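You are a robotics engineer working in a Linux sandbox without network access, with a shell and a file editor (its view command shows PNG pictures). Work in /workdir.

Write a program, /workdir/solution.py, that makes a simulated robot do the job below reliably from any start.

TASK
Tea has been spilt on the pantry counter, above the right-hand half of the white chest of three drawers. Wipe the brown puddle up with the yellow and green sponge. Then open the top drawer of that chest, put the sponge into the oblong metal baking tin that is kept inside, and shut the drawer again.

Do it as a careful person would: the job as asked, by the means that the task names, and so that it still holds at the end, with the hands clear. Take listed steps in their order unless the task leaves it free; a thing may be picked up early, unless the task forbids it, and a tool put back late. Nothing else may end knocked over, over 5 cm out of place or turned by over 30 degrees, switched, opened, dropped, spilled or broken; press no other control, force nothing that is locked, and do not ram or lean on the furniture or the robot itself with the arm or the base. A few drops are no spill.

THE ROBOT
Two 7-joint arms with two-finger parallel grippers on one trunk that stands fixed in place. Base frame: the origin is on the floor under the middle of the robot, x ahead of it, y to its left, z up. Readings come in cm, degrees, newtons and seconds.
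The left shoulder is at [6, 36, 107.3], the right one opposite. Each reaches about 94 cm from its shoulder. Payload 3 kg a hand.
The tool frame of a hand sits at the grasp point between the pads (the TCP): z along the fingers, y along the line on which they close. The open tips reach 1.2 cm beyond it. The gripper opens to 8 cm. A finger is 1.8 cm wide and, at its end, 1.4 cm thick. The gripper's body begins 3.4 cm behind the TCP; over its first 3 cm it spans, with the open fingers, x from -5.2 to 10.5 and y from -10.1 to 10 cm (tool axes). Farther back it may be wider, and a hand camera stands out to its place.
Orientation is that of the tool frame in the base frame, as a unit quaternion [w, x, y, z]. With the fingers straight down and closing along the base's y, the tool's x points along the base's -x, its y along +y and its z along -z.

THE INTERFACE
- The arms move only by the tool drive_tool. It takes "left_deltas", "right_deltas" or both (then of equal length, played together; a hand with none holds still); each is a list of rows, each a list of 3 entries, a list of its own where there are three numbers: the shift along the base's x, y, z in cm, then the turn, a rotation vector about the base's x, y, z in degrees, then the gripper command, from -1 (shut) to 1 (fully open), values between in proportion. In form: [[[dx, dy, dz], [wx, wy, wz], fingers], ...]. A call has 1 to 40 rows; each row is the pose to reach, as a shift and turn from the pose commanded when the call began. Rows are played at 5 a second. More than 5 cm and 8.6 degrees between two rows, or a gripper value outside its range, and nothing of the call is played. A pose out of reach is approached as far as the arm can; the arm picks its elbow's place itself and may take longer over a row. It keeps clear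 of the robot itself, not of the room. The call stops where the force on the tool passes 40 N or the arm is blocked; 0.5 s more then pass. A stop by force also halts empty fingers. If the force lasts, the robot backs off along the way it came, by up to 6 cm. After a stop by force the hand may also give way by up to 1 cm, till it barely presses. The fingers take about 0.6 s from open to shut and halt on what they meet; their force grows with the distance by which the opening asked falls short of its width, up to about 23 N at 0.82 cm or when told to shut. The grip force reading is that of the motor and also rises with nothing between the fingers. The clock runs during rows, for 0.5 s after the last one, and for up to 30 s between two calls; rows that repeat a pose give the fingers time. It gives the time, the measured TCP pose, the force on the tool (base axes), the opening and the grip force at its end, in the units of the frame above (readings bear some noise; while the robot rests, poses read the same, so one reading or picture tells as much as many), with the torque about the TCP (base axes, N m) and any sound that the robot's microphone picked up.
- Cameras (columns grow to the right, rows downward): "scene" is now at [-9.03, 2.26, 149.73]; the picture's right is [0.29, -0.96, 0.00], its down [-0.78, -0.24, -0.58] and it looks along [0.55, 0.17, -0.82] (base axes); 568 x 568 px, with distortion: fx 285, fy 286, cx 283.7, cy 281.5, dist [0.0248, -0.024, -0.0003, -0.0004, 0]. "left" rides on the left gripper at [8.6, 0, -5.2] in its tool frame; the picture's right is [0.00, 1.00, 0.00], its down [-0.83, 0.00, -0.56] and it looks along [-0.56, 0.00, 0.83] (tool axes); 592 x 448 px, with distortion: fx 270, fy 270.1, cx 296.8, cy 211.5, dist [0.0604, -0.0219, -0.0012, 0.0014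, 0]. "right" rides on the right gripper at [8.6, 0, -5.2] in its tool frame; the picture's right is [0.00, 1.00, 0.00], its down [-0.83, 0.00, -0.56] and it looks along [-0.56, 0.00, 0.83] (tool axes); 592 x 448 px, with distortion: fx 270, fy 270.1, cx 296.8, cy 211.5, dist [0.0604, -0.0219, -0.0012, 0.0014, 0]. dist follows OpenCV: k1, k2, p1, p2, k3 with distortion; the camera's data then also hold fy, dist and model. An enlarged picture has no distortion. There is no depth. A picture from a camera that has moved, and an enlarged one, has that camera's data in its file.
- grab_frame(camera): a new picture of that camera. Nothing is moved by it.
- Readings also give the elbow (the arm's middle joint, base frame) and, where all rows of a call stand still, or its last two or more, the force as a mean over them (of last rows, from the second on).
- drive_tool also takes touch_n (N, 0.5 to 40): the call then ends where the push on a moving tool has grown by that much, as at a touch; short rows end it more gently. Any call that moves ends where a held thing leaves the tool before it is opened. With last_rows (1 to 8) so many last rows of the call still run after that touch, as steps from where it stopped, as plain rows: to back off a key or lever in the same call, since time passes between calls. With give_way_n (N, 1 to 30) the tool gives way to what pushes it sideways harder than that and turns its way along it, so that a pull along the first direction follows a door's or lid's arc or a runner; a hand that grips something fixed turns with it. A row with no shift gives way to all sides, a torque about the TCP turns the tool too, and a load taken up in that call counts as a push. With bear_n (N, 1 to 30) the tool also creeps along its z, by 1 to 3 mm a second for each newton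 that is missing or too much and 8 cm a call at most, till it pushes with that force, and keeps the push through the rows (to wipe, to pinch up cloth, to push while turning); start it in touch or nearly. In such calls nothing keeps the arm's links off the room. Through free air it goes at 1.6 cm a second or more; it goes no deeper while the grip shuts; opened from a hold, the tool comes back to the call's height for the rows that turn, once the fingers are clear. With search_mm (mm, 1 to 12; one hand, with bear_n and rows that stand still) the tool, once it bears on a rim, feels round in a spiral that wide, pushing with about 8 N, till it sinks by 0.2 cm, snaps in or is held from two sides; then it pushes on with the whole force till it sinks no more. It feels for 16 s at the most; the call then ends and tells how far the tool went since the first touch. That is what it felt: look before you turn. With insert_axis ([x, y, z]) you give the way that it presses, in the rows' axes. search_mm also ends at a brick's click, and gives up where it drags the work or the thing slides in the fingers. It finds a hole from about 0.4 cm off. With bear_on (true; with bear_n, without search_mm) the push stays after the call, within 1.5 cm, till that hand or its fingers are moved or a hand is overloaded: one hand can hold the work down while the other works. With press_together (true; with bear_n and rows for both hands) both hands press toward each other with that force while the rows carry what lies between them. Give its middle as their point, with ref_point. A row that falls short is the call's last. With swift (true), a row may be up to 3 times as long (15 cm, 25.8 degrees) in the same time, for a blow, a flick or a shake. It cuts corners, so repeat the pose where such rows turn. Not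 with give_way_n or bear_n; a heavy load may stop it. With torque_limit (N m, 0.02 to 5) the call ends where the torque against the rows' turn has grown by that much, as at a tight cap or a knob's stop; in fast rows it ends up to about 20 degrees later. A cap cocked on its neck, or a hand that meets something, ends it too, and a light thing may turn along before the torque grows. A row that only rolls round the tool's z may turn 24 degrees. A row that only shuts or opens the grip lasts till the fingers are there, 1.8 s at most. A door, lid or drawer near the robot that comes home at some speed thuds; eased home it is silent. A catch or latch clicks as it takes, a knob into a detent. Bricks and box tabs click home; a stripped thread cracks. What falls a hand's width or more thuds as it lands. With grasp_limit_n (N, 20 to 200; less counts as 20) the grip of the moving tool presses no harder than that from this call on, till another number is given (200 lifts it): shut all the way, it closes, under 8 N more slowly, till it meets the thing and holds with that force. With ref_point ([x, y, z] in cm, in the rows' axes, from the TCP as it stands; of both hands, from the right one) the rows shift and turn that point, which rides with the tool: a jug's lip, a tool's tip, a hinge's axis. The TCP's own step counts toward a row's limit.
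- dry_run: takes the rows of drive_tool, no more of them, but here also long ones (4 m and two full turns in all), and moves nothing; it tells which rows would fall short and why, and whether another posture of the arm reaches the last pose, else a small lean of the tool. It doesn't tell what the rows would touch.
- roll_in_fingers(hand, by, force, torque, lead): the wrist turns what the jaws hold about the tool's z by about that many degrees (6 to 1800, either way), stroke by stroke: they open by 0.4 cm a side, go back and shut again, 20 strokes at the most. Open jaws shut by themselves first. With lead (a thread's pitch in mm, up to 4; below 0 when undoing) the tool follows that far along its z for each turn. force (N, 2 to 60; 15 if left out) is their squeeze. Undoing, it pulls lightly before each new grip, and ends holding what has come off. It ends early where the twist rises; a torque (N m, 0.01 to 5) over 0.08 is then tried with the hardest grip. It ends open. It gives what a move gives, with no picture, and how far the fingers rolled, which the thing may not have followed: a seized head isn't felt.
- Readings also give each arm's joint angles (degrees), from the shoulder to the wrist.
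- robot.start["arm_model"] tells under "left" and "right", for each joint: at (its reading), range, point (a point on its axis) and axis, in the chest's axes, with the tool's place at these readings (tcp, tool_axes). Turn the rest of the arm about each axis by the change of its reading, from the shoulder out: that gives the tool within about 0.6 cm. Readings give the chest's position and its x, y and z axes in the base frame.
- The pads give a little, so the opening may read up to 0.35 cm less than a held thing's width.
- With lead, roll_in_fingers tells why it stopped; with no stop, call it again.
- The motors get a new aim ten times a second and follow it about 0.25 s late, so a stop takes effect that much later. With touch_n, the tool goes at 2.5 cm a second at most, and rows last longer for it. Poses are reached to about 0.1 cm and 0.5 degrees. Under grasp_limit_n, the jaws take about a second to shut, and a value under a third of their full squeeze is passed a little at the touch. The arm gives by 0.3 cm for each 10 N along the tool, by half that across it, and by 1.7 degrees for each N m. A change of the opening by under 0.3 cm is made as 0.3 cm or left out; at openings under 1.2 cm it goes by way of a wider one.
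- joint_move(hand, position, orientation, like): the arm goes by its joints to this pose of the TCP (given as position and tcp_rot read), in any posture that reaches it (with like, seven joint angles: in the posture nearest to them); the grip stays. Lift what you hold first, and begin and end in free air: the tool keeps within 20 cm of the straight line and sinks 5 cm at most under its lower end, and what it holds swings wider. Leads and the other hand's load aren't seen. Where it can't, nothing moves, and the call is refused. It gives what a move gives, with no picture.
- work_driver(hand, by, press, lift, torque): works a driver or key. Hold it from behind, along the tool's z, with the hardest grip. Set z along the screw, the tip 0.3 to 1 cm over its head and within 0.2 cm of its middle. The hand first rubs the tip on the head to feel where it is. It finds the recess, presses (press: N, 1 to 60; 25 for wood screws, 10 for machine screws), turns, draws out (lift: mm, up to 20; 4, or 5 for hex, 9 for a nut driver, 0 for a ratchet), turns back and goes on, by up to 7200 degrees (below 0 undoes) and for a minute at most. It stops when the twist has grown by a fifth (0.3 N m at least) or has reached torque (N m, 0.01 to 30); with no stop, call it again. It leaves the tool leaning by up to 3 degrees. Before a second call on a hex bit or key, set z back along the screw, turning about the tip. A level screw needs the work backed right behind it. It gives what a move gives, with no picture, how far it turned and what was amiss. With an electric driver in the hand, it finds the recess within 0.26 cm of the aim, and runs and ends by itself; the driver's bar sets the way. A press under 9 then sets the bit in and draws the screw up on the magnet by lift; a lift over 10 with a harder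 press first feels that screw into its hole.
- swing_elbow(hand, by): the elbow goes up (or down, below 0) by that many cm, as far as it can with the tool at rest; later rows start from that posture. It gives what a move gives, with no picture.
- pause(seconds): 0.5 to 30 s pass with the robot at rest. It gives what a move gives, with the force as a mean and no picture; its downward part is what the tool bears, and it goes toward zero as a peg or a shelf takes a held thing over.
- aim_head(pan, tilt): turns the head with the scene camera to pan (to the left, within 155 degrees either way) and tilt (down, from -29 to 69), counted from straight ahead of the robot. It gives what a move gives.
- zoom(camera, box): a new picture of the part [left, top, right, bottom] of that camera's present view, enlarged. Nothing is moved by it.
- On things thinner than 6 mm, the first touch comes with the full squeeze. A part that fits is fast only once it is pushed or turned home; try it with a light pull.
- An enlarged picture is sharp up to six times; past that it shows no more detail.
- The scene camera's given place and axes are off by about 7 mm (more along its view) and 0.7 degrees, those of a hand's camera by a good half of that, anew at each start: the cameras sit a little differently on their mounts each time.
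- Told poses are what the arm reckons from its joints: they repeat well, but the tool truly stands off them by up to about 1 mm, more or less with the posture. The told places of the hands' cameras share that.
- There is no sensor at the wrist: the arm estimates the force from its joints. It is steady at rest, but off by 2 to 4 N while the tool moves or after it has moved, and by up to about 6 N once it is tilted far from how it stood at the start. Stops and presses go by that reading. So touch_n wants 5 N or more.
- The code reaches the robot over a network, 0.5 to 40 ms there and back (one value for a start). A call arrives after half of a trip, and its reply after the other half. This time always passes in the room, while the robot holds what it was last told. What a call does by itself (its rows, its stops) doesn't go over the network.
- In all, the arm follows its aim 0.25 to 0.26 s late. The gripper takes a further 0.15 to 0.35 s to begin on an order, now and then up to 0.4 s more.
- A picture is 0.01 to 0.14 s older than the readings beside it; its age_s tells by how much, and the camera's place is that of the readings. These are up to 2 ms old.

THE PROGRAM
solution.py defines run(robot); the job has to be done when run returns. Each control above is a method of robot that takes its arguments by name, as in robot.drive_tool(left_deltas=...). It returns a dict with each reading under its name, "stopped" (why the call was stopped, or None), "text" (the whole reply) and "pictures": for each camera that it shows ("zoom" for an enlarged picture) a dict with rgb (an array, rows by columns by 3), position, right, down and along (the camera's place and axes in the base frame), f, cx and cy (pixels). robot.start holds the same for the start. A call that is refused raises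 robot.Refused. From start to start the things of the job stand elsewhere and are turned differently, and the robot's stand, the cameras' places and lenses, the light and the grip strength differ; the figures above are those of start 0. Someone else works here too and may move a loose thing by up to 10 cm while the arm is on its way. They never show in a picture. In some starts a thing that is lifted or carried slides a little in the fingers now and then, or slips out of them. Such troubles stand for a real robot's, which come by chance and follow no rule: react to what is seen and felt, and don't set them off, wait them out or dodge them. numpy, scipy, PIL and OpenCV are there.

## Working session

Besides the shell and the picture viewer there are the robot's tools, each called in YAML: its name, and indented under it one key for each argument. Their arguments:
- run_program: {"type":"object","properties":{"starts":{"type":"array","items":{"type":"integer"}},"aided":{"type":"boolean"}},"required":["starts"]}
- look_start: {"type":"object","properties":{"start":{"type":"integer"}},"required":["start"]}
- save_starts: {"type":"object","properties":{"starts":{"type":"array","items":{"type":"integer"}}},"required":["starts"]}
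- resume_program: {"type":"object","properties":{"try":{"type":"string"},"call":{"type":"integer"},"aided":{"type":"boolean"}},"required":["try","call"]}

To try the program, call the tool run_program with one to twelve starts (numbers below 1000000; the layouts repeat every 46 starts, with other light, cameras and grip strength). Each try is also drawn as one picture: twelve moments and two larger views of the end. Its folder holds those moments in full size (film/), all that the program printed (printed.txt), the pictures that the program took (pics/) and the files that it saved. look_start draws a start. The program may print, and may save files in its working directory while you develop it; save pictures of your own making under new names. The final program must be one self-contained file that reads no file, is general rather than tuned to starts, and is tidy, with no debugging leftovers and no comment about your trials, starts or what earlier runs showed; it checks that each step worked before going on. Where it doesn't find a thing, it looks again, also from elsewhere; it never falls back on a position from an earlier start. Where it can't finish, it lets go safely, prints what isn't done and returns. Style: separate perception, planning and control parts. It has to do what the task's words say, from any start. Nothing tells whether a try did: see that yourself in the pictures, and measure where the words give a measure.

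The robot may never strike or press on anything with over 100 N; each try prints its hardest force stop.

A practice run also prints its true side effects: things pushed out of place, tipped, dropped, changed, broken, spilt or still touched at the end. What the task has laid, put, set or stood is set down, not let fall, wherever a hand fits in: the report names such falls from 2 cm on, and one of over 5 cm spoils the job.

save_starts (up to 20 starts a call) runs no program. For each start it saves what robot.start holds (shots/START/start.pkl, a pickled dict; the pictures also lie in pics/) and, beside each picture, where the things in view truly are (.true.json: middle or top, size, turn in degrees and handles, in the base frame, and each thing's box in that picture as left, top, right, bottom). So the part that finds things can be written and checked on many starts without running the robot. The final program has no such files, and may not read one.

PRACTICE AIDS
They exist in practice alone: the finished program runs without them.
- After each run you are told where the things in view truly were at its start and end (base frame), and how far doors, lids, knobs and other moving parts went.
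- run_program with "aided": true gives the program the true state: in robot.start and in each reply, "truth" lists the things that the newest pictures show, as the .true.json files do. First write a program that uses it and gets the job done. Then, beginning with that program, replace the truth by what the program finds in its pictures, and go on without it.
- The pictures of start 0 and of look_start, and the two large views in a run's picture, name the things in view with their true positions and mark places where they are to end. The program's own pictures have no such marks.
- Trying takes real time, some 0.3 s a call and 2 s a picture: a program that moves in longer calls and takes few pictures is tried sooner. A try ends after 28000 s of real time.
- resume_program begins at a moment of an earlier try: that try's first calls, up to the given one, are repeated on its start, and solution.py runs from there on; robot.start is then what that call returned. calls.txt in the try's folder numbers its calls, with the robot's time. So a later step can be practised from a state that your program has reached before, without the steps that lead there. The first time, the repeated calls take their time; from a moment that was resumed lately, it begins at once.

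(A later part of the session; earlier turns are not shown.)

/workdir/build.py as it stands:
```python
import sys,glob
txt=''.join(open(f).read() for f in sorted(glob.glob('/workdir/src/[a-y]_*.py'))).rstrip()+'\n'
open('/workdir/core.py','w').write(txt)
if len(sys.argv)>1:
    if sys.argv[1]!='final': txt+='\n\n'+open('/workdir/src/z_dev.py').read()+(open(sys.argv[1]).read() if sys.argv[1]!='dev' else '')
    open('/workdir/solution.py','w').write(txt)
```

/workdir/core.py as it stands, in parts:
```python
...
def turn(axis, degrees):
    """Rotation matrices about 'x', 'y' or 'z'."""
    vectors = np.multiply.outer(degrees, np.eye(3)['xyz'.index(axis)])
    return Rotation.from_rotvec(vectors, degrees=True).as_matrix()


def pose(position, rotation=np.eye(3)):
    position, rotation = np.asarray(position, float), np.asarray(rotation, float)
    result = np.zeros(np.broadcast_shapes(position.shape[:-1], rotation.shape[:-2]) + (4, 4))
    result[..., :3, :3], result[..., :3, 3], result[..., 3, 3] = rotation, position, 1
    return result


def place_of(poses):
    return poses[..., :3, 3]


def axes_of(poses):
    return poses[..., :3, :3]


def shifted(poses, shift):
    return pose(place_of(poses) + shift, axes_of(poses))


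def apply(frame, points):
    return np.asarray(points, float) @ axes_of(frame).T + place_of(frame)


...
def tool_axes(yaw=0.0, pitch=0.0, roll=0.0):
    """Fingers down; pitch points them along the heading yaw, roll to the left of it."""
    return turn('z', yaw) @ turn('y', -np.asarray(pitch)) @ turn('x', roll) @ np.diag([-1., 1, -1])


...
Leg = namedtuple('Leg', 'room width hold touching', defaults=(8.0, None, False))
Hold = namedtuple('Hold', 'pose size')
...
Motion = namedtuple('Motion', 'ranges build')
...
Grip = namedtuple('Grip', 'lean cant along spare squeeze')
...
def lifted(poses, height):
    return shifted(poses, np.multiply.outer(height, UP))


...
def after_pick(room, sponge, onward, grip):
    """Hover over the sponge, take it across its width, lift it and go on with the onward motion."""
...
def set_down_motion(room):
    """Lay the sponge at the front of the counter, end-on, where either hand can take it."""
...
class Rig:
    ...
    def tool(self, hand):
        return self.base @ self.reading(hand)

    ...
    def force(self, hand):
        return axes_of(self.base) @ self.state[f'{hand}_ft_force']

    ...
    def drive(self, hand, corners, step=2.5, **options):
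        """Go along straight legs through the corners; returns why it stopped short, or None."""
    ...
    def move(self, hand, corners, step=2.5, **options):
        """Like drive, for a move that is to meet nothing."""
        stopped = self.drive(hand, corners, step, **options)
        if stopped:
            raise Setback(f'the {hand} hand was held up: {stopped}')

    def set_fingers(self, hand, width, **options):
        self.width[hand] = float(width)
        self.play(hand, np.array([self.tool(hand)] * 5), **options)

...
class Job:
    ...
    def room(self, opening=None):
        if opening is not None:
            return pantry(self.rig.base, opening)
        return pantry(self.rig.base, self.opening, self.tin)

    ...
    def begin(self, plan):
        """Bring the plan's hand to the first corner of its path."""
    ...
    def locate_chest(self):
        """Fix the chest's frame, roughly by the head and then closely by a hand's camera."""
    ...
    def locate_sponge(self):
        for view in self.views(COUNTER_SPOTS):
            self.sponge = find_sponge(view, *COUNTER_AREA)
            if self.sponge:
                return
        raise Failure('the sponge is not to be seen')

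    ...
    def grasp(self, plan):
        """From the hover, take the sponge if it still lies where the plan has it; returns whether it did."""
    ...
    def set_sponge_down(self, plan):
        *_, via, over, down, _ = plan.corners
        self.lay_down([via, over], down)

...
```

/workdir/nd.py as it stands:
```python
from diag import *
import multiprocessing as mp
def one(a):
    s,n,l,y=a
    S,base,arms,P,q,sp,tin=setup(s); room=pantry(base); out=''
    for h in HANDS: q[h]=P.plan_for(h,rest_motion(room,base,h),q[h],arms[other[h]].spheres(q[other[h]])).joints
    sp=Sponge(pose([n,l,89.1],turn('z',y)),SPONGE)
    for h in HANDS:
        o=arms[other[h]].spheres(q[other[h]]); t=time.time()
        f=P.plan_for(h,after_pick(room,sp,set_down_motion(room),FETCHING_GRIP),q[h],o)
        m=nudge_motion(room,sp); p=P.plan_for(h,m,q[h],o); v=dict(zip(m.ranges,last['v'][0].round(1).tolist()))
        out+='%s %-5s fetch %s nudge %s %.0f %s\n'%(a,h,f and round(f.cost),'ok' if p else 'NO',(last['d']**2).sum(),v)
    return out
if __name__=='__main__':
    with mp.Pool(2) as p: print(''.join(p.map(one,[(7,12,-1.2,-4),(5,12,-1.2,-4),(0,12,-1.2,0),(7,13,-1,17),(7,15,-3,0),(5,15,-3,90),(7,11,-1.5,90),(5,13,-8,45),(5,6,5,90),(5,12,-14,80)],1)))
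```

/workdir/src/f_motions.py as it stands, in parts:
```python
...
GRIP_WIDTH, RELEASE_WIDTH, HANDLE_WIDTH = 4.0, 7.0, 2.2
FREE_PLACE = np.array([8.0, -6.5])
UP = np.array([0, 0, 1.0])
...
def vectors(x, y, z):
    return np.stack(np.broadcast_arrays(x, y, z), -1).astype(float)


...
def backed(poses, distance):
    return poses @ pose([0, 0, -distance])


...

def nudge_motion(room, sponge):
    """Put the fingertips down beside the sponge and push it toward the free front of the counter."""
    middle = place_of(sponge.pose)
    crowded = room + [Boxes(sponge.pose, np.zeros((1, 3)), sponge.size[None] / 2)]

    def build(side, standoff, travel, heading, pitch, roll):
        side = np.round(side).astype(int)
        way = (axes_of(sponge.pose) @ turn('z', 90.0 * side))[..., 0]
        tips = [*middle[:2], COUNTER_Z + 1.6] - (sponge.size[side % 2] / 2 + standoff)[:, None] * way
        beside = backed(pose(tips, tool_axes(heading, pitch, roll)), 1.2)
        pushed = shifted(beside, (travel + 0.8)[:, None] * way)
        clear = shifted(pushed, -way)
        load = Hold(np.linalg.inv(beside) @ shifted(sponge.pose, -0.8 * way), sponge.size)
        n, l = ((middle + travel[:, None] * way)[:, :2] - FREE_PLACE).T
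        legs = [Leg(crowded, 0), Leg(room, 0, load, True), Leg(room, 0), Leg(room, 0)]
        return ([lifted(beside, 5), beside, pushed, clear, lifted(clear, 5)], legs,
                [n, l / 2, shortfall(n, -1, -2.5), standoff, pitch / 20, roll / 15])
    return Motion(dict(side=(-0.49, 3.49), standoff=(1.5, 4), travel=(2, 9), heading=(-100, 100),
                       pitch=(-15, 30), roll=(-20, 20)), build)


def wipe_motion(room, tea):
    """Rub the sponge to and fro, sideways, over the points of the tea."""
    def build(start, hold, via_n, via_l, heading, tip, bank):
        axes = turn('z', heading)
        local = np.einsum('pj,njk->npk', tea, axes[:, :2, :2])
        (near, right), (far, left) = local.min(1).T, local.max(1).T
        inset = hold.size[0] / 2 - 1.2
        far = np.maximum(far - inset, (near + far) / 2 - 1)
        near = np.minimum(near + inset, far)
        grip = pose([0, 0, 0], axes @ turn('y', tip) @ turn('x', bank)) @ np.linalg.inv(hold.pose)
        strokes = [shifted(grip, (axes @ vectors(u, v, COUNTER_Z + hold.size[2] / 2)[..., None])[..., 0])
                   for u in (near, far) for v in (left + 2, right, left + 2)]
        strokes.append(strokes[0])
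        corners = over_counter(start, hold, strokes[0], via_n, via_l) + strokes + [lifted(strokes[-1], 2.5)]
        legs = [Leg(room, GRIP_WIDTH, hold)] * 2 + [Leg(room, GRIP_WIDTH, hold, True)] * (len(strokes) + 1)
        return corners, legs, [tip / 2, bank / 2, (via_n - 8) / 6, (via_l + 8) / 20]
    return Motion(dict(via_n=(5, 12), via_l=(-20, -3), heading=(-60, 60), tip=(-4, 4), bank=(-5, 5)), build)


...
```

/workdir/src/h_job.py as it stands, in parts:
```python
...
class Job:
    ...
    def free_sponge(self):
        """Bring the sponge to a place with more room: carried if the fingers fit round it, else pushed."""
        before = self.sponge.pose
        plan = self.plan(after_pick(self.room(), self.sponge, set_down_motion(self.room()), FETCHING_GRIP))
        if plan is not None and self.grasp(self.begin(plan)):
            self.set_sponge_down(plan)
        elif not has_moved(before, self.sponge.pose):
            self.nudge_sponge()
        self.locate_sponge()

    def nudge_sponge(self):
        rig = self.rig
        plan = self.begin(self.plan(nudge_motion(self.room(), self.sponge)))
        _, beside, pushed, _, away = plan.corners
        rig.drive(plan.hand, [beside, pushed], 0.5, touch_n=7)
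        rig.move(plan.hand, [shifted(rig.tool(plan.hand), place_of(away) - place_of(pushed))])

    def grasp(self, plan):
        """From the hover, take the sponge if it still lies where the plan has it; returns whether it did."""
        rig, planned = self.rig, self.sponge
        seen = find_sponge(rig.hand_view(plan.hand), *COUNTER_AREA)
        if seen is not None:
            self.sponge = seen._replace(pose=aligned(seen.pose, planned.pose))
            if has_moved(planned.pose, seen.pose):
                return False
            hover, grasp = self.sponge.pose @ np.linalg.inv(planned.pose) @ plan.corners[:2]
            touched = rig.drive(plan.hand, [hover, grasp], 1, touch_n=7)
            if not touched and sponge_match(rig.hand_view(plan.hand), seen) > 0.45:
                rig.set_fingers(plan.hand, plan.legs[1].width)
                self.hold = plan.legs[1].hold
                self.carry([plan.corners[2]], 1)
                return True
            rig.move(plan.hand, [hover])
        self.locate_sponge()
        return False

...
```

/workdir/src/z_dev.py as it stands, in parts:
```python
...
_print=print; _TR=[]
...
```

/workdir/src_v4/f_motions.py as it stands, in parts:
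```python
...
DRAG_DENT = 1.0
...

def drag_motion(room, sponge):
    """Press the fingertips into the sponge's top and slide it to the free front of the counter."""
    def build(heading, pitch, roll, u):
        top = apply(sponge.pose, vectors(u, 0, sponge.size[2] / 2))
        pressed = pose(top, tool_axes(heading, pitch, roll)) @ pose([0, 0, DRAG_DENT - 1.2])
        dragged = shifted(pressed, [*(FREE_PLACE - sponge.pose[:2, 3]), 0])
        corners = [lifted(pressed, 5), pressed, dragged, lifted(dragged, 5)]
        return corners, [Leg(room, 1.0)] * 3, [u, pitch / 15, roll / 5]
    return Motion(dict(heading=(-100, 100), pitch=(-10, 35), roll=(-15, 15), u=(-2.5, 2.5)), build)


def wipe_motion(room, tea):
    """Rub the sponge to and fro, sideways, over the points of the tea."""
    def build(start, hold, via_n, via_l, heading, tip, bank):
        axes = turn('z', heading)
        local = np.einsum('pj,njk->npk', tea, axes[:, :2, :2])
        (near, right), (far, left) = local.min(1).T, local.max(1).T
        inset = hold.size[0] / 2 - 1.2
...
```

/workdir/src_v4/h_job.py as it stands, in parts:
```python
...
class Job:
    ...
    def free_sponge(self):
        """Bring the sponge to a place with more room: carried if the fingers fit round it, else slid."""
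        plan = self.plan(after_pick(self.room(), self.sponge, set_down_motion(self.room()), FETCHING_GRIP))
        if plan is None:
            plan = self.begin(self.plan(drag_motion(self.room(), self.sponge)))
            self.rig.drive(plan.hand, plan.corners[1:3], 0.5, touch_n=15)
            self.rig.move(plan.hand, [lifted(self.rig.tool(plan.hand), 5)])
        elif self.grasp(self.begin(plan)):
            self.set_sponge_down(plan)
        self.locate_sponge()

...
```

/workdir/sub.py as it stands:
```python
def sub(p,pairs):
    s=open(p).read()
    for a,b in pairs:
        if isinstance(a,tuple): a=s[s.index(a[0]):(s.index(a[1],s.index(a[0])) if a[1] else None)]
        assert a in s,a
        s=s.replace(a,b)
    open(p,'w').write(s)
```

```bash
cd /workdir && export OMP_NUM_THREADS=1 && cat > x6.py <<'E'
def experiment(robot):
    job=Job(robot); job.locate_chest(); rig=job.rig; job.locate_sponge()
    g=Grip((0,10),2,0.5,1.8,.7)
    plan=job.begin(job.plan(after_pick(job.room(),job.sponge,set_down_motion(job.room()),g),['left'])); h=plan.hand
    job.grasp(plan); job.set_sponge_down(plan)
    def sp():
        robot.grab_frame(camera=h); t=TRUTH['sponge']; c=apply(rig.base,t['corners']); e=max([c[1]-c[0],c[2]-c[1]],key=lambda v:np.linalg.norm(v))
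        yaw=(np.degrees(np.arctan2(e[1],e[0]))+90)%180-90
        return pose(apply(rig.base,t['centre']),turn('z',yaw))
    def reset(S,n,l):
        G=S@pose([-1.5,0,.7],tool_axes(0,10)); rig.width[h]=8; rig.drive(h,[lifted(G,4)]*2+[G],1.5); rig.set_fingers(h,4.5)
        R=pose([n,l,89.15])@pose([-1.5,0,.7],tool_axes(0,10)); rig.drive(h,[lifted(G,2.5),lifted(R,2),R]); rig.set_fingers(h,8); rig.drive(h,[lifted(R,4)]); return sp()
    S=sp()
    for way,inside in (((-1,0),1.5),((-1,0),3.0),((0,-1),1.2),((0,-1),2.0)):
      for dent,w,head in (0.6,0,0),(1.2,0,0),(1.8,0,0),(1.2,2,0),(1.2,0,-60):
        if S[2,3]>89.6: _print('Done on side'); return
        S=reset(S,10.5 if way[0] else 8,-4.5 if way[0] else -3.5)
        d=axes_of(S)@[*way,0]; half=4.5 if way[0] else 3.1
        P=pose(place_of(S)-(half-inside)*d+[0,0,1.6+1.2-dent],tool_axes(head,5))
        rig.width[h]=w; rig.drive(h,[lifted(P,4)]*4); rig.drive(h,[P,shifted(P,4*d)],.5); F=rig.force(h).round(); rig.drive(h,[lifted(shifted(P,4*d),5)],1.5); rig.set_fingers(h,8)
        N=sp(); r=np.linalg.inv(S)@N
        _print('Done',way,inside,'dent',dent,'w',w,'head',head,'F',F,'moved',r[:3,3].round(1),'turn %.0f'%np.degrees(np.arctan2(r[1,0],r[0,0]))); S=N
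E
python3 build.py x6.py
```

```text
(no output)
```

run_program:
  starts: [3]
  aided: true

```text
start 3: the program ran to its end; ended at 443 s after 252 calls; force stops 0; side effects: none; picture: runs/031_start3/film.png
truly, at the start (base frame, cm): sponge middle [65.3, 24.3, 89.1]; top pantry drawer middle [67.5, 32.3, 67.0], slid to 0.0 (shut 0.0, open 29.6); loaf pan middle [89.4, 23.2, 64.4], turned -135.0 degrees; chai tea box middle [44.1, 55.4, 90.3], turned -136.0 degrees; black tea box middle [50.8, 48.7, 90.3], turned -130.0 degrees; wooden tray middle [56.0, 51.1, 90.4], turned -135.0 degrees; mint tea box middle [51.7, 63.1, 90.3], turned -139.0 degrees; lemon tea box middle [58.5, 56.4, 90.3], turned -133.0 degrees; kettle switch middle [75.7, 34.2, 91.3], turned to 0.0 degrees (shut 0.0, open 14.0)
truly, at the end (base frame, cm): sponge middle [66.6, 21.8, 89.1]; top pantry drawer middle [67.5, 32.3, 67.0], slid to 0.0 (shut 0.0, open 29.6); loaf pan middle [89.4, 23.2, 64.4], turned -135.0 degrees; kettle switch middle [75.7, 34.2, 91.3], turned to 0.0 degrees (shut 0.0, open 14.0); kettle middle [84.2, 29.1, 98.9], turned -135.0 degrees; kettle base middle [86.5, 31.3, 88.6], turned -135.0 degrees; kettle cord middle [87.9, 41.8, 89.7]; wooden tray middle [56.0, 51.1, 90.4], turned -135.0 degrees; black tea box middle [50.8, 48.7, 90.3], turned -130.0 degrees; peppermint box middle [70.4, 34.1, 64.9], turned -48.0 degrees; microwave timer dial middle [61.0, -54.8, 101.2], turned to 0.0 degrees (shut 0.0, open 180.0); lemon tea box middle [58.5, 56.4, 90.3], turned -133.0 degrees; rice cooker cook button middle [100.1, 12.2, 100.0], slid to -0.0 (shut 0.0, open 0.3); rooibos box middle [63.4, 40.7, 64.9], turned -46.0 degrees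; peppermint box middle [75.8, 39.5, 64.9], turned -45.0 degrees; microwave start button middle [60.3, -56.6, 94.9], slid to -0.0 (shut 0.0, open 0.3)
truly, parts that move: top pantry drawer slides from 0 (shut) to 296 (open) mm: 0 at the start, 0 to 0 on the way, 0 at the end; kettle switch turns from 0 (shut) to 14 (open) degrees: 0 at the start, 0 to 0 on the way, 0 at the end; microwave timer dial turns from 0 (shut) to 180 (open) degrees: 0 at the start, 0 to 0 on the way, 0 at the end; microwave door turns from 0 (shut) to 95 (open) degrees: 0 at the start, 0 to 0 on the way, 0 at the end; microwave stop button slides from 0 (shut) to 3 (open) mm: -0 at the start, -0 to -0 on the way, -0 at the end; microwave start button slides from 0 (shut) to 3 (open) mm: -0 at the start, -0 to -0 on the way, -0 at the end; kettle lid turns from 0 (shut) to 82 (open) degrees: -0 at the start, -0 to -0 on the way, -0 at the end; rice cooker cook button slides from 0 (shut) to 3 (open) mm: -0 at the start, -0 to -0 on the way, -0 at the end
Done (-1, 0) 1.5 dent 0.6 w 0 head 0 F [ 4. -1.  4.] moved [-3.7 -0.   0. ] turn 0
Done (-1, 0) 1.5 dent 1.2 w 0 head 0 F [ 5. -1.  6.] moved [-3.7  0.1  0. ] turn -0
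Done (-1, 0) 1.5 dent 1.8 w 0 head 0 F [ 7. -1.  9.] moved [-3.8  0.2  0. ] turn 0
Done (-1, 0) 1.5 dent 1.2 w 2 head 0 F [ 7. -2.  8.] moved [-3.6  0.1  0. ] turn -1
Done (-1, 0) 1.5 dent 1.2 w 0 head -60 F [ 6. -1.  8.] moved [-3.9  0.1  0. ] turn -1
Done (-1, 0) 3.0 dent 0.6 w 0 head 0 F [ 3. -1.  3.] moved [-3.8 -0.   0. ] turn -0
Done (-1, 0) 3.0 dent 1.2 w 0 head 0 F [ 8. -1.  8.] moved [-3.9 -0.   0. ] turn -1
Done (-1, 0) 3.0 dent 1.8 w 0 head 0 F [ 8. -2. 11.] moved [-3.8  0.   0. ] turn -0
Done (-1, 0) 3.0 dent 1.2 w 2 head 0 F [ 7. -2. 11.] moved [-3.8 -0.   0. ] turn -1
Done (-1, 0) 3.0 dent 1.2 w 0 head -60 F [ 7. -2.  7.] moved [-3.8  0.1  0. ] turn 0
Done (0, -1) 1.2 dent 0.6 w 0 head 0 F [2. 1. 5.] moved [ 0.1 -3.9  0. ] turn 0
Done (0, -1) 1.2 dent 1.2 w 0 head 0 F [1. 2. 7.] moved [-0.  -3.9  0. ] turn 0
Done (0, -1) 1.2 dent 1.8 w 0 head 0 F [ 1.  6. 12.] moved [ 0.1 -3.7  0. ] turn 0
Done (0, -1) 1.2 dent 1.2 w 2 head 0 F [2. 3. 6.] moved [-0.  -3.7  0. ] turn -0
Done (0, -1) 1.2 dent 1.2 w 0 head -60 F [3. 4. 6.] moved [ 0.1 -3.9  0. ] turn 0
Done (0, -1) 2.0 dent 0.6 w 0 head 0 F [1. 2. 4.] moved [-0.  -3.7  0. ] turn 0
Done (0, -1) 2.0 dent 1.2 w 0 head 0 F [2. 4. 8.] moved [-0.1 -3.8  0. ] turn 0
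Done (0, -1) 2.0 dent 1.8 w 0 head 0 F [ 0.  6. 14.] moved [-0.3  0.1  0. ] turn 3
Done (0, -1) 2.0 dent 1.2 w 2 head 0 F [0. 4. 9.] moved [ 0.  -3.6  0. ] turn 0
Done (0, -1) 2.0 dent 1.2 w 0 head -60 F [1. 6. 9.] moved [-0.1 -3.6  0. ] turn 0
```

```bash
cd /workdir && export OMP_NUM_THREADS=1 && python3 - <<'E'
from sub import sub
sub('src/f_motions.py',[("FREE_PLACE = np","DRAG_DENT = 0.8\nFREE_PLACE = np"),(("def nudge_motion","def wipe_motion"),'''def drag_motion(room, sponge):
    """Slide the sponge to the free front of the counter, pressing on its rear so that it cannot tip."""
    def build(n, l, rear, heading, pitch, roll):
        shift = vectors(n - sponge.pose[0, 3], l - sponge.pose[1, 3], 0)
        way = shift @ axes_of(sponge.pose)
        way /= np.abs(way / (sponge.size / 2 - 1.2)).max(1, keepdims=True) + 1e-6
        tips = apply(sponge.pose, (sponge.size[2] / 2 - DRAG_DENT) * UP - rear[:, None] * way)
        pressed = backed(pose(tips, tool_axes(heading, pitch, roll)), 1.2)
        dragged = shifted(pressed, shift)
        load = Hold(np.linalg.inv(pressed) @ sponge.pose, sponge.size)
        return ([lifted(pressed, 5), pressed, dragged, lifted(dragged, 5)],
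                [Leg(room, 1.0), Leg(room, 1.0, load, True), Leg(room, 1.0)],
                [n - FREE_PLACE[0], l - FREE_PLACE[1], 4 * (rear - 1), pitch / 15, roll / 5])
    return Motion(dict(n=(7, 10), l=(-9, -3), rear=(0.6, 1), heading=(-100, 100), pitch=(-10, 35), roll=(-15, 15)), build)


''')])
sub('src/h_job.py',[("else pushed.","else slid."),("self.nudge_sponge()","self.drag_sponge()"),(("    def nudge_sponge","    def grasp"),'''    def drag_sponge(self):
        plan = self.begin(self.plan(drag_motion(self.room(), self.sponge)))
        self.rig.drive(plan.hand, plan.corners[1:3], 0.5, touch_n=15)
        self.rig.move(plan.hand, [lifted(self.rig.tool(plan.hand), 5)])

''')])
E
python3 build.py dev; sed -i 's/nudge_motion/drag_motion/' nd.py; python3 nd.py
```

```text
(7, 12, -1.2, -4) left  fetch None nudge ok 1 {'n': 8.0, 'l': -6.5, 'rear': 1.0, 'heading': -68.5, 'pitch': -2.7, 'roll': 1.4}
(7, 12, -1.2, -4) right fetch None nudge ok 14 {'n': 9.0, 'l': -7.0, 'rear': 0.8, 'heading': 17.9, 'pitch': 32.0, 'roll': 1.6}
(5, 12, -1.2, -4) left  fetch None nudge ok 1 {'n': 7.9, 'l': -6.5, 'rear': 0.9, 'heading': -75.5, 'pitch': -2.1, 'roll': 1.5}
(5, 12, -1.2, -4) right fetch None nudge ok 15 {'n': 9.0, 'l': -7.0, 'rear': 0.8, 'heading': 15.9, 'pitch': 33.0, 'roll': 1.4}
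(0, 12, -1.2, 0) left  fetch None nudge ok 1 {'n': 8.0, 'l': -6.5, 'rear': 1.0, 'heading': -68.1, 'pitch': -2.6, 'roll': 1.5}
(0, 12, -1.2, 0) right fetch None nudge ok 9 {'n': 8.4, 'l': -6.7, 'rear': 0.8, 'heading': 21.7, 'pitch': 27.3, 'roll': 2.0}
(7, 13, -1, 17) left  fetch 9 nudge ok 2 {'n': 7.8, 'l': -6.2, 'rear': 0.9, 'heading': -72.4, 'pitch': -1.6, 'roll': 1.1}
(7, 13, -1, 17) right fetch None nudge ok 50 {'n': 8.9, 'l': -7.4, 'rear': 0.6, 'heading': -2.7, 'pitch': 32.4, 'roll': 15.0}
(7, 15, -3, 0) left  fetch 10 nudge ok 6 {'n': 8.7, 'l': -7.4, 'rear': 0.9, 'heading': -52.7, 'pitch': 4.4, 'roll': 2.1}
(7, 15, -3, 0) right fetch None nudge NO 137 {'n': 10.0, 'l': -9.0, 'rear': 0.6, 'heading': -23.8, 'pitch': 33.8, 'roll': 15.0}
(5, 15, -3, 90) left  fetch 4 nudge ok 4 {'n': 8.0, 'l': -6.4, 'rear': 0.9, 'heading': -71.8, 'pitch': 2.7, 'roll': 5.3}
(5, 15, -3, 90) right fetch None nudge NO 178 {'n': 8.5, 'l': -7.1, 'rear': 0.6, 'heading': -30.7, 'pitch': 33.9, 'roll': 15.0}
(7, 11, -1.5, 90) left  fetch 3 nudge ok 1 {'n': 7.9, 'l': -6.4, 'rear': 0.9, 'heading': -73.3, 'pitch': -2.2, 'roll': 1.0}
(7, 11, -1.5, 90) right fetch None nudge ok 12 {'n': 8.5, 'l': -6.6, 'rear': 0.6, 'heading': 21.5, 'pitch': 30.9, 'roll': 3.0}
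(5, 13, -8, 45) left  fetch None nudge ok 6 {'n': 7.8, 'l': -7.5, 'rear': 0.9, 'heading': -46.1, 'pitch': 23.4, 'roll': -2.5}
(5, 13, -8, 45) right fetch None nudge ok 47 {'n': 9.6, 'l': -4.8, 'rear': 0.6, 'heading': -27.4, 'pitch': 35.0, 'roll': 13.4}
(5, 6, 5, 90) left  fetch 74 nudge NO 222 {'n': 7.0, 'l': -6.5, 'rear': 1.0, 'heading': -4.1, 'pitch': 3.1, 'roll': 1.2}
(5, 6, 5, 90) right fetch None nudge NO 225 {'n': 7.0, 'l': -6.5, 'rear': 1.0, 'heading': -4.4, 'pitch': 19.5, 'roll': 0.0}
(5, 12, -14, 80) left  fetch None nudge ok 15 {'n': 8.3, 'l': -6.3, 'rear': 0.7, 'heading': 0.1, 'pitch': 35.0, 'roll': -0.5}
(5, 12, -14, 80) right fetch None nudge ok 43 {'n': 10.0, 'l': -5.4, 'rear': 0.6, 'heading': 16.5, 'pitch': 35.0, 'roll': -15.0}
```

run_program:
  starts: [421,513,146,239,330,611]

```text
start 421: the program ran to its end; ended at 290 s after 122 calls; force stops 0; side effects: none; picture: runs/032_start421/film.png
truly, at the start (base frame, cm): sponge middle [65.5, 28.6, 89.1]; top pantry drawer middle [67.5, 32.3, 67.0], slid to 0.0 (shut 0.0, open 29.6); loaf pan middle [89.4, 23.1, 64.4], turned -135.0 degrees; chai tea box middle [44.1, 55.4, 90.3], turned -136.0 degrees; black tea box middle [50.8, 48.7, 90.3], turned -130.0 degrees; wooden tray middle [56.0, 51.1, 90.4], turned -135.0 degrees; mint tea box middle [51.8, 63.1, 90.3], turned -139.0 degrees; lemon tea box middle [58.5, 56.4, 90.3], turned -133.0 degrees; kettle switch middle [75.7, 34.2, 91.3], turned to 0.0 degrees (shut 0.0, open 14.0)
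truly, at the end (base frame, cm): sponge middle [87.9, 24.8, 63.4]; top pantry drawer middle [67.5, 32.3, 67.0], slid to 0.0 (shut 0.0, open 29.6); loaf pan middle [89.4, 23.1, 64.4], turned -135.0 degrees; chai tea box middle [44.1, 55.4, 90.3], turned -136.0 degrees; black tea box middle [50.8, 48.7, 90.3], turned -130.0 degrees; microwave timer dial middle [61.0, -54.8, 101.2], turned to 0.0 degrees (shut 0.0, open 180.0); wooden tray middle [56.0, 51.1, 90.4], turned -135.0 degrees; microwave start button middle [60.3, -56.6, 94.9], slid to -0.0 (shut 0.0, open 0.3); mint tea box middle [51.8, 63.1, 90.3], turned -139.0 degrees; microwave stop button middle [62.9, -54.0, 94.9], slid to -0.0 (shut 0.0, open 0.3); lemon tea box middle [58.5, 56.4, 90.3], turned -133.0 degrees; slotted wooden block middle [52.8, -72.7, 97.5], turned -139.0 degrees
truly, parts that move: top pantry drawer slides from 0 (shut) to 296 (open) mm: 0 at the start, 0 to 221 on the way, 0 at the end; kettle switch turns from 0 (shut) to 14 (open) degrees: 0 at the start, 0 to 0 on the way, 0 at the end; microwave timer dial turns from 0 (shut) to 180 (open) degrees: 0 at the start, 0 to 0 on the way, 0 at the end; microwave door turns from 0 (shut) to 95 (open) degrees: 0 at the start, 0 to 0 on the way, 0 at the end; microwave stop button slides from 0 (shut) to 3 (open) mm: -0 at the start, -0 to -0 on the way, -0 at the end; microwave start button slides from 0 (shut) to 3 (open) mm: -0 at the start, -0 to -0 on the way, -0 at the end; toaster browning dial turns from 0 (shut) to 250 (open) degrees: 100 at the start, 100 to 100 on the way, 100 at the end; toaster cancel button slides from 0 (shut) to 2 (open) mm: -0 at the start, -0 to -0 on the way, -0 at the end
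Done.

start 513: the program ran to its end; ended at 280 s after 121 calls; force stops 0; side effects: none; picture: runs/032_start513/film.png
truly, at the start (base frame, cm): sponge middle [65.5, 28.7, 89.1]; top pantry drawer middle [67.5, 32.3, 67.0], slid to 0.0 (shut 0.0, open 29.6); loaf pan middle [89.4, 23.2, 64.4], turned -135.0 degrees; black tea box middle [50.8, 48.7, 90.3], turned -130.0 degrees; chai tea box middle [44.1, 55.4, 90.3], turned -136.0 degrees; wooden tray middle [56.0, 51.1, 90.4], turned -135.0 degrees; lemon tea box middle [58.5, 56.4, 90.3], turned -133.0 degrees; mint tea box middle [51.7, 63.1, 90.3], turned -139.0 degrees; kettle lid middle [86.3, 31.1, 109.0], turned to -0.0 degrees (shut 0.0, open 82.0); kettle middle [84.2, 29.1, 98.9], turned -135.0 degrees; kettle switch middle [75.7, 34.2, 91.3], turned to 0.0 degrees (shut 0.0, open 14.0); rice cooker cook button middle [100.1, 12.2, 100.0], slid to -0.0 (shut 0.0, open 0.3); kettle base middle [86.5, 31.3, 88.6], turned -135.0 degrees; toaster cancel button middle [95.4, -14.6, 91.3], slid to -0.0 (shut 0.0, open 0.2); toaster browning dial middle [92.7, -20.0, 91.3], turned to 100.0 degrees (shut 0.0, open 250.0)
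truly, at the end (base frame, cm): sponge middle [86.6, 25.7, 63.4]; top pantry drawer middle [67.5, 32.3, 67.0], slid to 0.0 (shut 0.0, open 29.6); loaf pan middle [89.4, 23.2, 64.4], turned -135.0 degrees; chai tea box middle [44.1, 55.4, 90.3], turned -136.0 degrees; black tea box middle [50.8, 48.7, 90.3], turned -130.0 degrees; microwave timer dial middle [61.0, -54.8, 101.2], turned to 0.0 degrees (shut 0.0, open 180.0); microwave start button middle [60.3, -56.6, 94.9], slid to -0.0 (shut 0.0, open 0.3); wooden tray middle [56.0, 51.1, 90.4], turned -135.0 degrees; mint tea box middle [51.7, 63.1, 90.3], turned -139.0 degrees; microwave stop button middle [62.9, -54.0, 94.9], slid to -0.0 (shut 0.0, open 0.3); lemon tea box middle [58.5, 56.4, 90.3], turned -133.0 degrees; slotted wooden block middle [52.9, -72.7, 97.5], turned -139.0 degrees
truly, parts that move: top pantry drawer slides from 0 (shut) to 296 (open) mm: 0 at the start, 0 to 226.7 on the way, 0 at the end; kettle lid turns from 0 (shut) to 82 (open) degrees: -0 at the start, -0 to -0 on the way, -0 at the end; kettle switch turns from 0 (shut) to 14 (open) degrees: 0 at the start, 0 to 0 on the way, 0 at the end; rice cooker cook button slides from 0 (shut) to 3 (open) mm: -0 at the start, -0 to -0 on the way, -0 at the end; toaster cancel button slides from 0 (shut) to 2 (open) mm: -0 at the start, -0 to -0 on the way, -0 at the end; toaster browning dial turns from 0 (shut) to 250 (open) degrees: 100 at the start, 100 to 100 on the way, 100 at the end; microwave door turns from 0 (shut) to 95 (open) degrees: 0 at the start, 0 to 0 on the way, 0 at the end; microwave timer dial turns from 0 (shut) to 180 (open) degrees: 0 at the start, 0 to 0 on the way, 0 at the end
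Done.

start 146: the program ran to its end; ended at 258 s after 113 calls; force stops 2, the hardest at 49 N; side effects: none; picture: runs/032_start146/film.png
truly, at the start (base frame, cm): sponge middle [71.2, 17.2, 89.1]; top pantry drawer middle [74.5, 25.3, 67.0], slid to 0.0 (shut 0.0, open 29.6); loaf pan middle [96.4, 16.1, 64.4], turned -135.0 degrees; black tea box middle [57.9, 41.7, 90.3], turned -130.0 degrees; chai tea box middle [51.2, 48.4, 90.3], turned -136.0 degrees; wooden tray middle [63.1, 44.0, 90.4], turned -135.0 degrees; lemon tea box middle [65.5, 49.3, 90.3], turned -133.0 degrees; mint tea box middle [58.8, 56.0, 90.3], turned -139.0 degrees; toaster browning dial middle [99.8, -27.1, 91.3], turned to 100.0 degrees (shut 0.0, open 250.0); toaster cancel button middle [102.5, -21.7, 91.3], slid to -0.0 (shut 0.0, open 0.2); microwave door middle [84.4, -48.3, 98.7], turned to 0.0 degrees (shut 0.0, open 95.0); kettle switch middle [82.8, 27.2, 91.3], turned to 0.0 degrees (shut 0.0, open 14.0); kettle middle [91.3, 22.0, 98.9], turned -135.0 degrees; kettle lid middle [93.3, 24.0, 109.0], turned to -0.0 degrees (shut 0.0, open 82.0)
truly, at the end (base frame, cm): sponge middle [94.5, 17.9, 63.4]; top pantry drawer middle [74.5, 25.3, 67.0], slid to 0.0 (shut 0.0, open 29.6); loaf pan middle [96.4, 16.1, 64.4], turned -135.0 degrees; chai tea box middle [51.2, 48.4, 90.3], turned -136.0 degrees; black tea box middle [57.9, 41.7, 90.3], turned -130.0 degrees; mint tea box middle [58.8, 56.0, 90.3], turned -139.0 degrees; wooden tray middle [63.1, 44.0, 90.4], turned -135.0 degrees; lemon tea box middle [65.5, 49.3, 90.3], turned -133.0 degrees; microwave timer dial middle [68.1, -61.9, 101.2], turned to 0.0 degrees (shut 0.0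, open 180.0); microwave start button middle [67.4, -63.7, 94.9], slid to -0.0 (shut 0.0, open 0.3)
truly, parts that move: top pantry drawer slides from 0 (shut) to 296 (open) mm: 0 at the start, 0 to 293.1 on the way, 0 at the end; toaster browning dial turns from 0 (shut) to 250 (open) degrees: 100 at the start, 100 to 100 on the way, 100 at the end; toaster cancel button slides from 0 (shut) to 2 (open) mm: -0 at the start, -0 to -0 on the way, -0 at the end; microwave door turns from 0 (shut) to 95 (open) degrees: 0 at the start, 0 to 0 on the way, 0 at the end; kettle switch turns from 0 (shut) to 14 (open) degrees: 0 at the start, 0 to 0 on the way, 0 at the end; kettle lid turns from 0 (shut) to 82 (open) degrees: -0 at the start, -0 to -0 on the way, -0 at the end; microwave stop button slides from 0 (shut) to 3 (open) mm: -0 at the start, -0 to -0 on the way, -0 at the end; microwave start button slides from 0 (shut) to 3 (open) mm: -0 at the start, -0 to -0 on the way, -0 at the end
Done.

start 239: the program ran to its end; ended at 259 s after 114 calls; force stops 0; side effects: none; picture: runs/032_start239/film.png
truly, at the start (base frame, cm): sponge middle [72.9, 15.2, 89.1]; top pantry drawer middle [74.5, 25.3, 67.0], slid to 0.0 (shut 0.0, open 29.6); loaf pan middle [96.4, 16.1, 64.4], turned -135.0 degrees; black tea box middle [57.9, 41.7, 90.3], turned -130.0 degrees; wooden tray middle [63.1, 44.0, 90.4], turned -135.0 degrees; lemon tea box middle [65.5, 49.3, 90.3], turned -133.0 degrees; chai tea box middle [51.2, 48.4, 90.3], turned -136.0 degrees; mint tea box middle [58.8, 56.0, 90.3], turned -139.0 degrees; kettle switch middle [82.8, 27.2, 91.3], turned to 0.0 degrees (shut 0.0, open 14.0); kettle plug middle [91.9, 48.1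, 103.0], turned -45.0 degrees; kettle lid middle [93.3, 24.0, 109.0], turned to -0.0 degrees (shut 0.0, open 82.0); kettle middle [91.3, 22.0, 98.9], turned -135.0 degrees; kettle cord middle [94.9, 34.7, 89.7]
truly, at the end (base frame, cm): sponge middle [94.5, 17.8, 63.4]; top pantry drawer middle [74.5, 25.3, 67.0], slid to 0.0 (shut 0.0, open 29.6); loaf pan middle [96.4, 16.1, 64.4], turned -135.0 degrees; chai tea box middle [51.2, 48.4, 90.3], turned -136.0 degrees; black tea box middle [57.9, 41.7, 90.3], turned -130.0 degrees; mint tea box middle [58.8, 56.0, 90.3], turned -139.0 degrees; wooden tray middle [63.1, 44.0, 90.4], turned -135.0 degrees; lemon tea box middle [65.5, 49.3, 90.3], turned -133.0 degrees; microwave timer dial middle [68.1, -61.9, 101.2], turned to 0.0 degrees (shut 0.0, open 180.0)
truly, parts that move: top pantry drawer slides from 0 (shut) to 296 (open) mm: 0 at the start, 0 to 290.9 on the way, 0 at the end; kettle switch turns from 0 (shut) to 14 (open) degrees: 0 at the start, 0 to 0 on the way, 0 at the end; kettle lid turns from 0 (shut) to 82 (open) degrees: -0 at the start, -0 to -0 on the way, -0 at the end; microwave timer dial turns from 0 (shut) to 180 (open) degrees: 0 at the start, 0 to 0 on the way, 0 at the end; microwave door turns from 0 (shut) to 95 (open) degrees: 0 at the start, 0 to 0 on the way, 0 at the end; microwave stop button slides from 0 (shut) to 3 (open) mm: -0 at the start, -0 to -0 on the way, -0 at the end; microwave start button slides from 0 (shut) to 3 (open) mm: -0 at the start, -0 to -0 on the way, -0 at the end; toaster browning dial turns from 0 (shut) to 250 (open) degrees: 100 at the start, 100 to 100 on the way, 100 at the end
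Done.

start 330: the program ran to its end; ended at 266 s after 117 calls; force stops 0; side effects: none; picture: runs/032_start330/film.png
truly, at the start (base frame, cm): sponge middle [71.2, 17.2, 89.1]; top pantry drawer middle [74.5, 25.2, 67.0], slid to 0.0 (shut 0.0, open 29.6); loaf pan middle [96.4, 16.1, 64.4], turned -135.0 degrees; chai tea box middle [51.2, 48.4, 90.3], turned -136.0 degrees; black tea box middle [57.9, 41.6, 90.3], turned -130.0 degrees; wooden tray middle [63.1, 44.0, 90.4], turned -135.0 degrees; mint tea box middle [58.8, 56.0, 90.3], turned -139.0 degrees; lemon tea box middle [65.5, 49.3, 90.3], turned -133.0 degrees; kettle lid middle [93.3, 24.0, 109.0], turned to -0.0 degrees (shut 0.0, open 82.0)
truly, at the end (base frame, cm): sponge middle [95.7, 16.9, 63.4]; top pantry drawer middle [74.5, 25.2, 67.0], slid to 0.0 (shut 0.0, open 29.6); loaf pan middle [96.4, 16.1, 64.4], turned -135.0 degrees; chai tea box middle [51.2, 48.4, 90.3], turned -136.0 degrees; black tea box middle [57.9, 41.6, 90.3], turned -130.0 degrees; mint tea box middle [58.8, 56.0, 90.3], turned -139.0 degrees; wooden tray middle [63.1, 44.0, 90.4], turned -135.0 degrees; microwave timer dial middle [68.1, -61.9, 101.2], turned to 0.0 degrees (shut 0.0, open 180.0); lemon tea box middle [65.5, 49.3, 90.3], turned -133.0 degrees; microwave start button middle [67.4, -63.7, 94.9], slid to -0.0 (shut 0.0, open 0.3)
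truly, parts that move: top pantry drawer slides from 0 (shut) to 296 (open) mm: 0 at the start, 0 to 291.1 on the way, 0 at the end; kettle lid turns from 0 (shut) to 82 (open) degrees: -0 at the start, -0 to -0 on the way, -0 at the end; microwave door turns from 0 (shut) to 95 (open) degrees: 0 at the start, 0 to 0 on the way, 0 at the end; microwave timer dial turns from 0 (shut) to 180 (open) degrees: 0 at the start, 0 to 0 on the way, 0 at the end; microwave start button slides from 0 (shut) to 3 (open) mm: -0 at the start, -0 to -0 on the way, -0 at the end; microwave stop button slides from 0 (shut) to 3 (open) mm: -0 at the start, -0 to -0 on the way, -0 at the end; toaster browning dial turns from 0 (shut) to 250 (open) degrees: 100 at the start, 100 to 100 on the way, 100 at the end; kettle switch turns from 0 (shut) to 14 (open) degrees: 0 at the start, 0 to 0 on the way, 0 at the end
Done.

start 611: the program ran to its end; ended at 248 s after 104 calls; force stops 0; side effects: sponge was let fall 4 cm into its place; picture: runs/032_start611/film.png
truly, at the start (base frame, cm): sponge middle [66.5, 25.5, 89.1]; top pantry drawer middle [67.5, 32.3, 67.0], slid to 0.0 (shut 0.0, open 29.6); loaf pan middle [94.3, 24.4, 64.4], turned -41.0 degrees; black tea box middle [50.8, 48.7, 90.3], turned -130.0 degrees; chai tea box middle [44.1, 55.4, 90.3], turned -136.0 degrees; wooden tray middle [56.0, 51.1, 90.4], turned -135.0 degrees; toaster browning dial middle [92.7, -20.0, 91.3], turned to 100.0 degrees (shut 0.0, open 250.0); microwave door middle [77.3, -41.2, 98.7], turned to 0.0 degrees (shut 0.0, open 95.0); toaster cancel button middle [95.4, -14.6, 91.3], slid to -0.0 (shut 0.0, open 0.2); lemon tea box middle [58.5, 56.4, 90.3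], turned -133.0 degrees; mint tea box middle [51.8, 63.1, 90.3], turned -139.0 degrees; kettle switch middle [75.7, 34.2, 91.3], turned to 0.0 degrees (shut 0.0, open 14.0); rice cooker cook button middle [100.1, 12.2, 100.0], slid to -0.0 (shut 0.0, open 0.3); toaster lever middle [104.0, -21.5, 100.1], slid to -0.0 (shut 0.0, open 7.6); kettle lid middle [86.3, 31.0, 109.0], turned to -0.0 degrees (shut 0.0, open 82.0)
truly, at the end (base frame, cm): sponge middle [91.1, 20.3, 63.4]; top pantry drawer middle [67.5, 32.3, 67.0], slid to 0.0 (shut 0.0, open 29.6); loaf pan middle [94.2, 24.4, 64.4], turned -41.0 degrees; chai tea box middle [44.1, 55.4, 90.3], turned -136.0 degrees; black tea box middle [50.8, 48.7, 90.3], turned -130.0 degrees; microwave timer dial middle [61.0, -54.8, 101.2], turned to 0.0 degrees (shut 0.0, open 180.0); microwave start button middle [60.3, -56.6, 94.9], slid to -0.0 (shut 0.0, open 0.3); wooden tray middle [56.0, 51.1, 90.4], turned -135.0 degrees; mint tea box middle [51.8, 63.1, 90.3], turned -139.0 degrees; microwave stop button middle [62.9, -54.0, 94.9], slid to -0.0 (shut 0.0, open 0.3); lemon tea box middle [58.5, 56.4, 90.3], turned -133.0 degrees; slotted wooden block middle [52.8, -72.7, 97.5], turned -139.0 degrees
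truly, parts that move: top pantry drawer slides from 0 (shut) to 296 (open) mm: 0 at the start, 0 to 231.5 on the way, 0 at the end; toaster browning dial turns from 0 (shut) to 250 (open) degrees: 100 at the start, 100 to 100 on the way, 100 at the end; microwave door turns from 0 (shut) to 95 (open) degrees: 0 at the start, 0 to 0 on the way, 0 at the end; toaster cancel button slides from 0 (shut) to 2 (open) mm: -0 at the start, -0 to -0 on the way, -0 at the end; kettle switch turns from 0 (shut) to 14 (open) degrees: 0 at the start, 0 to 0 on the way, 0 at the end; rice cooker cook button slides from 0 (shut) to 3 (open) mm: -0 at the start, -0 to -0 on the way, -0 at the end; toaster lever slides from 0 (shut) to 76 (open) mm: -0 at the start, -0 to -0 on the way, -0 at the end; kettle lid turns from 0 (shut) to 82 (open) degrees: -0 at the start, -0 to -0 on the way, -0 at the end
Done.
```

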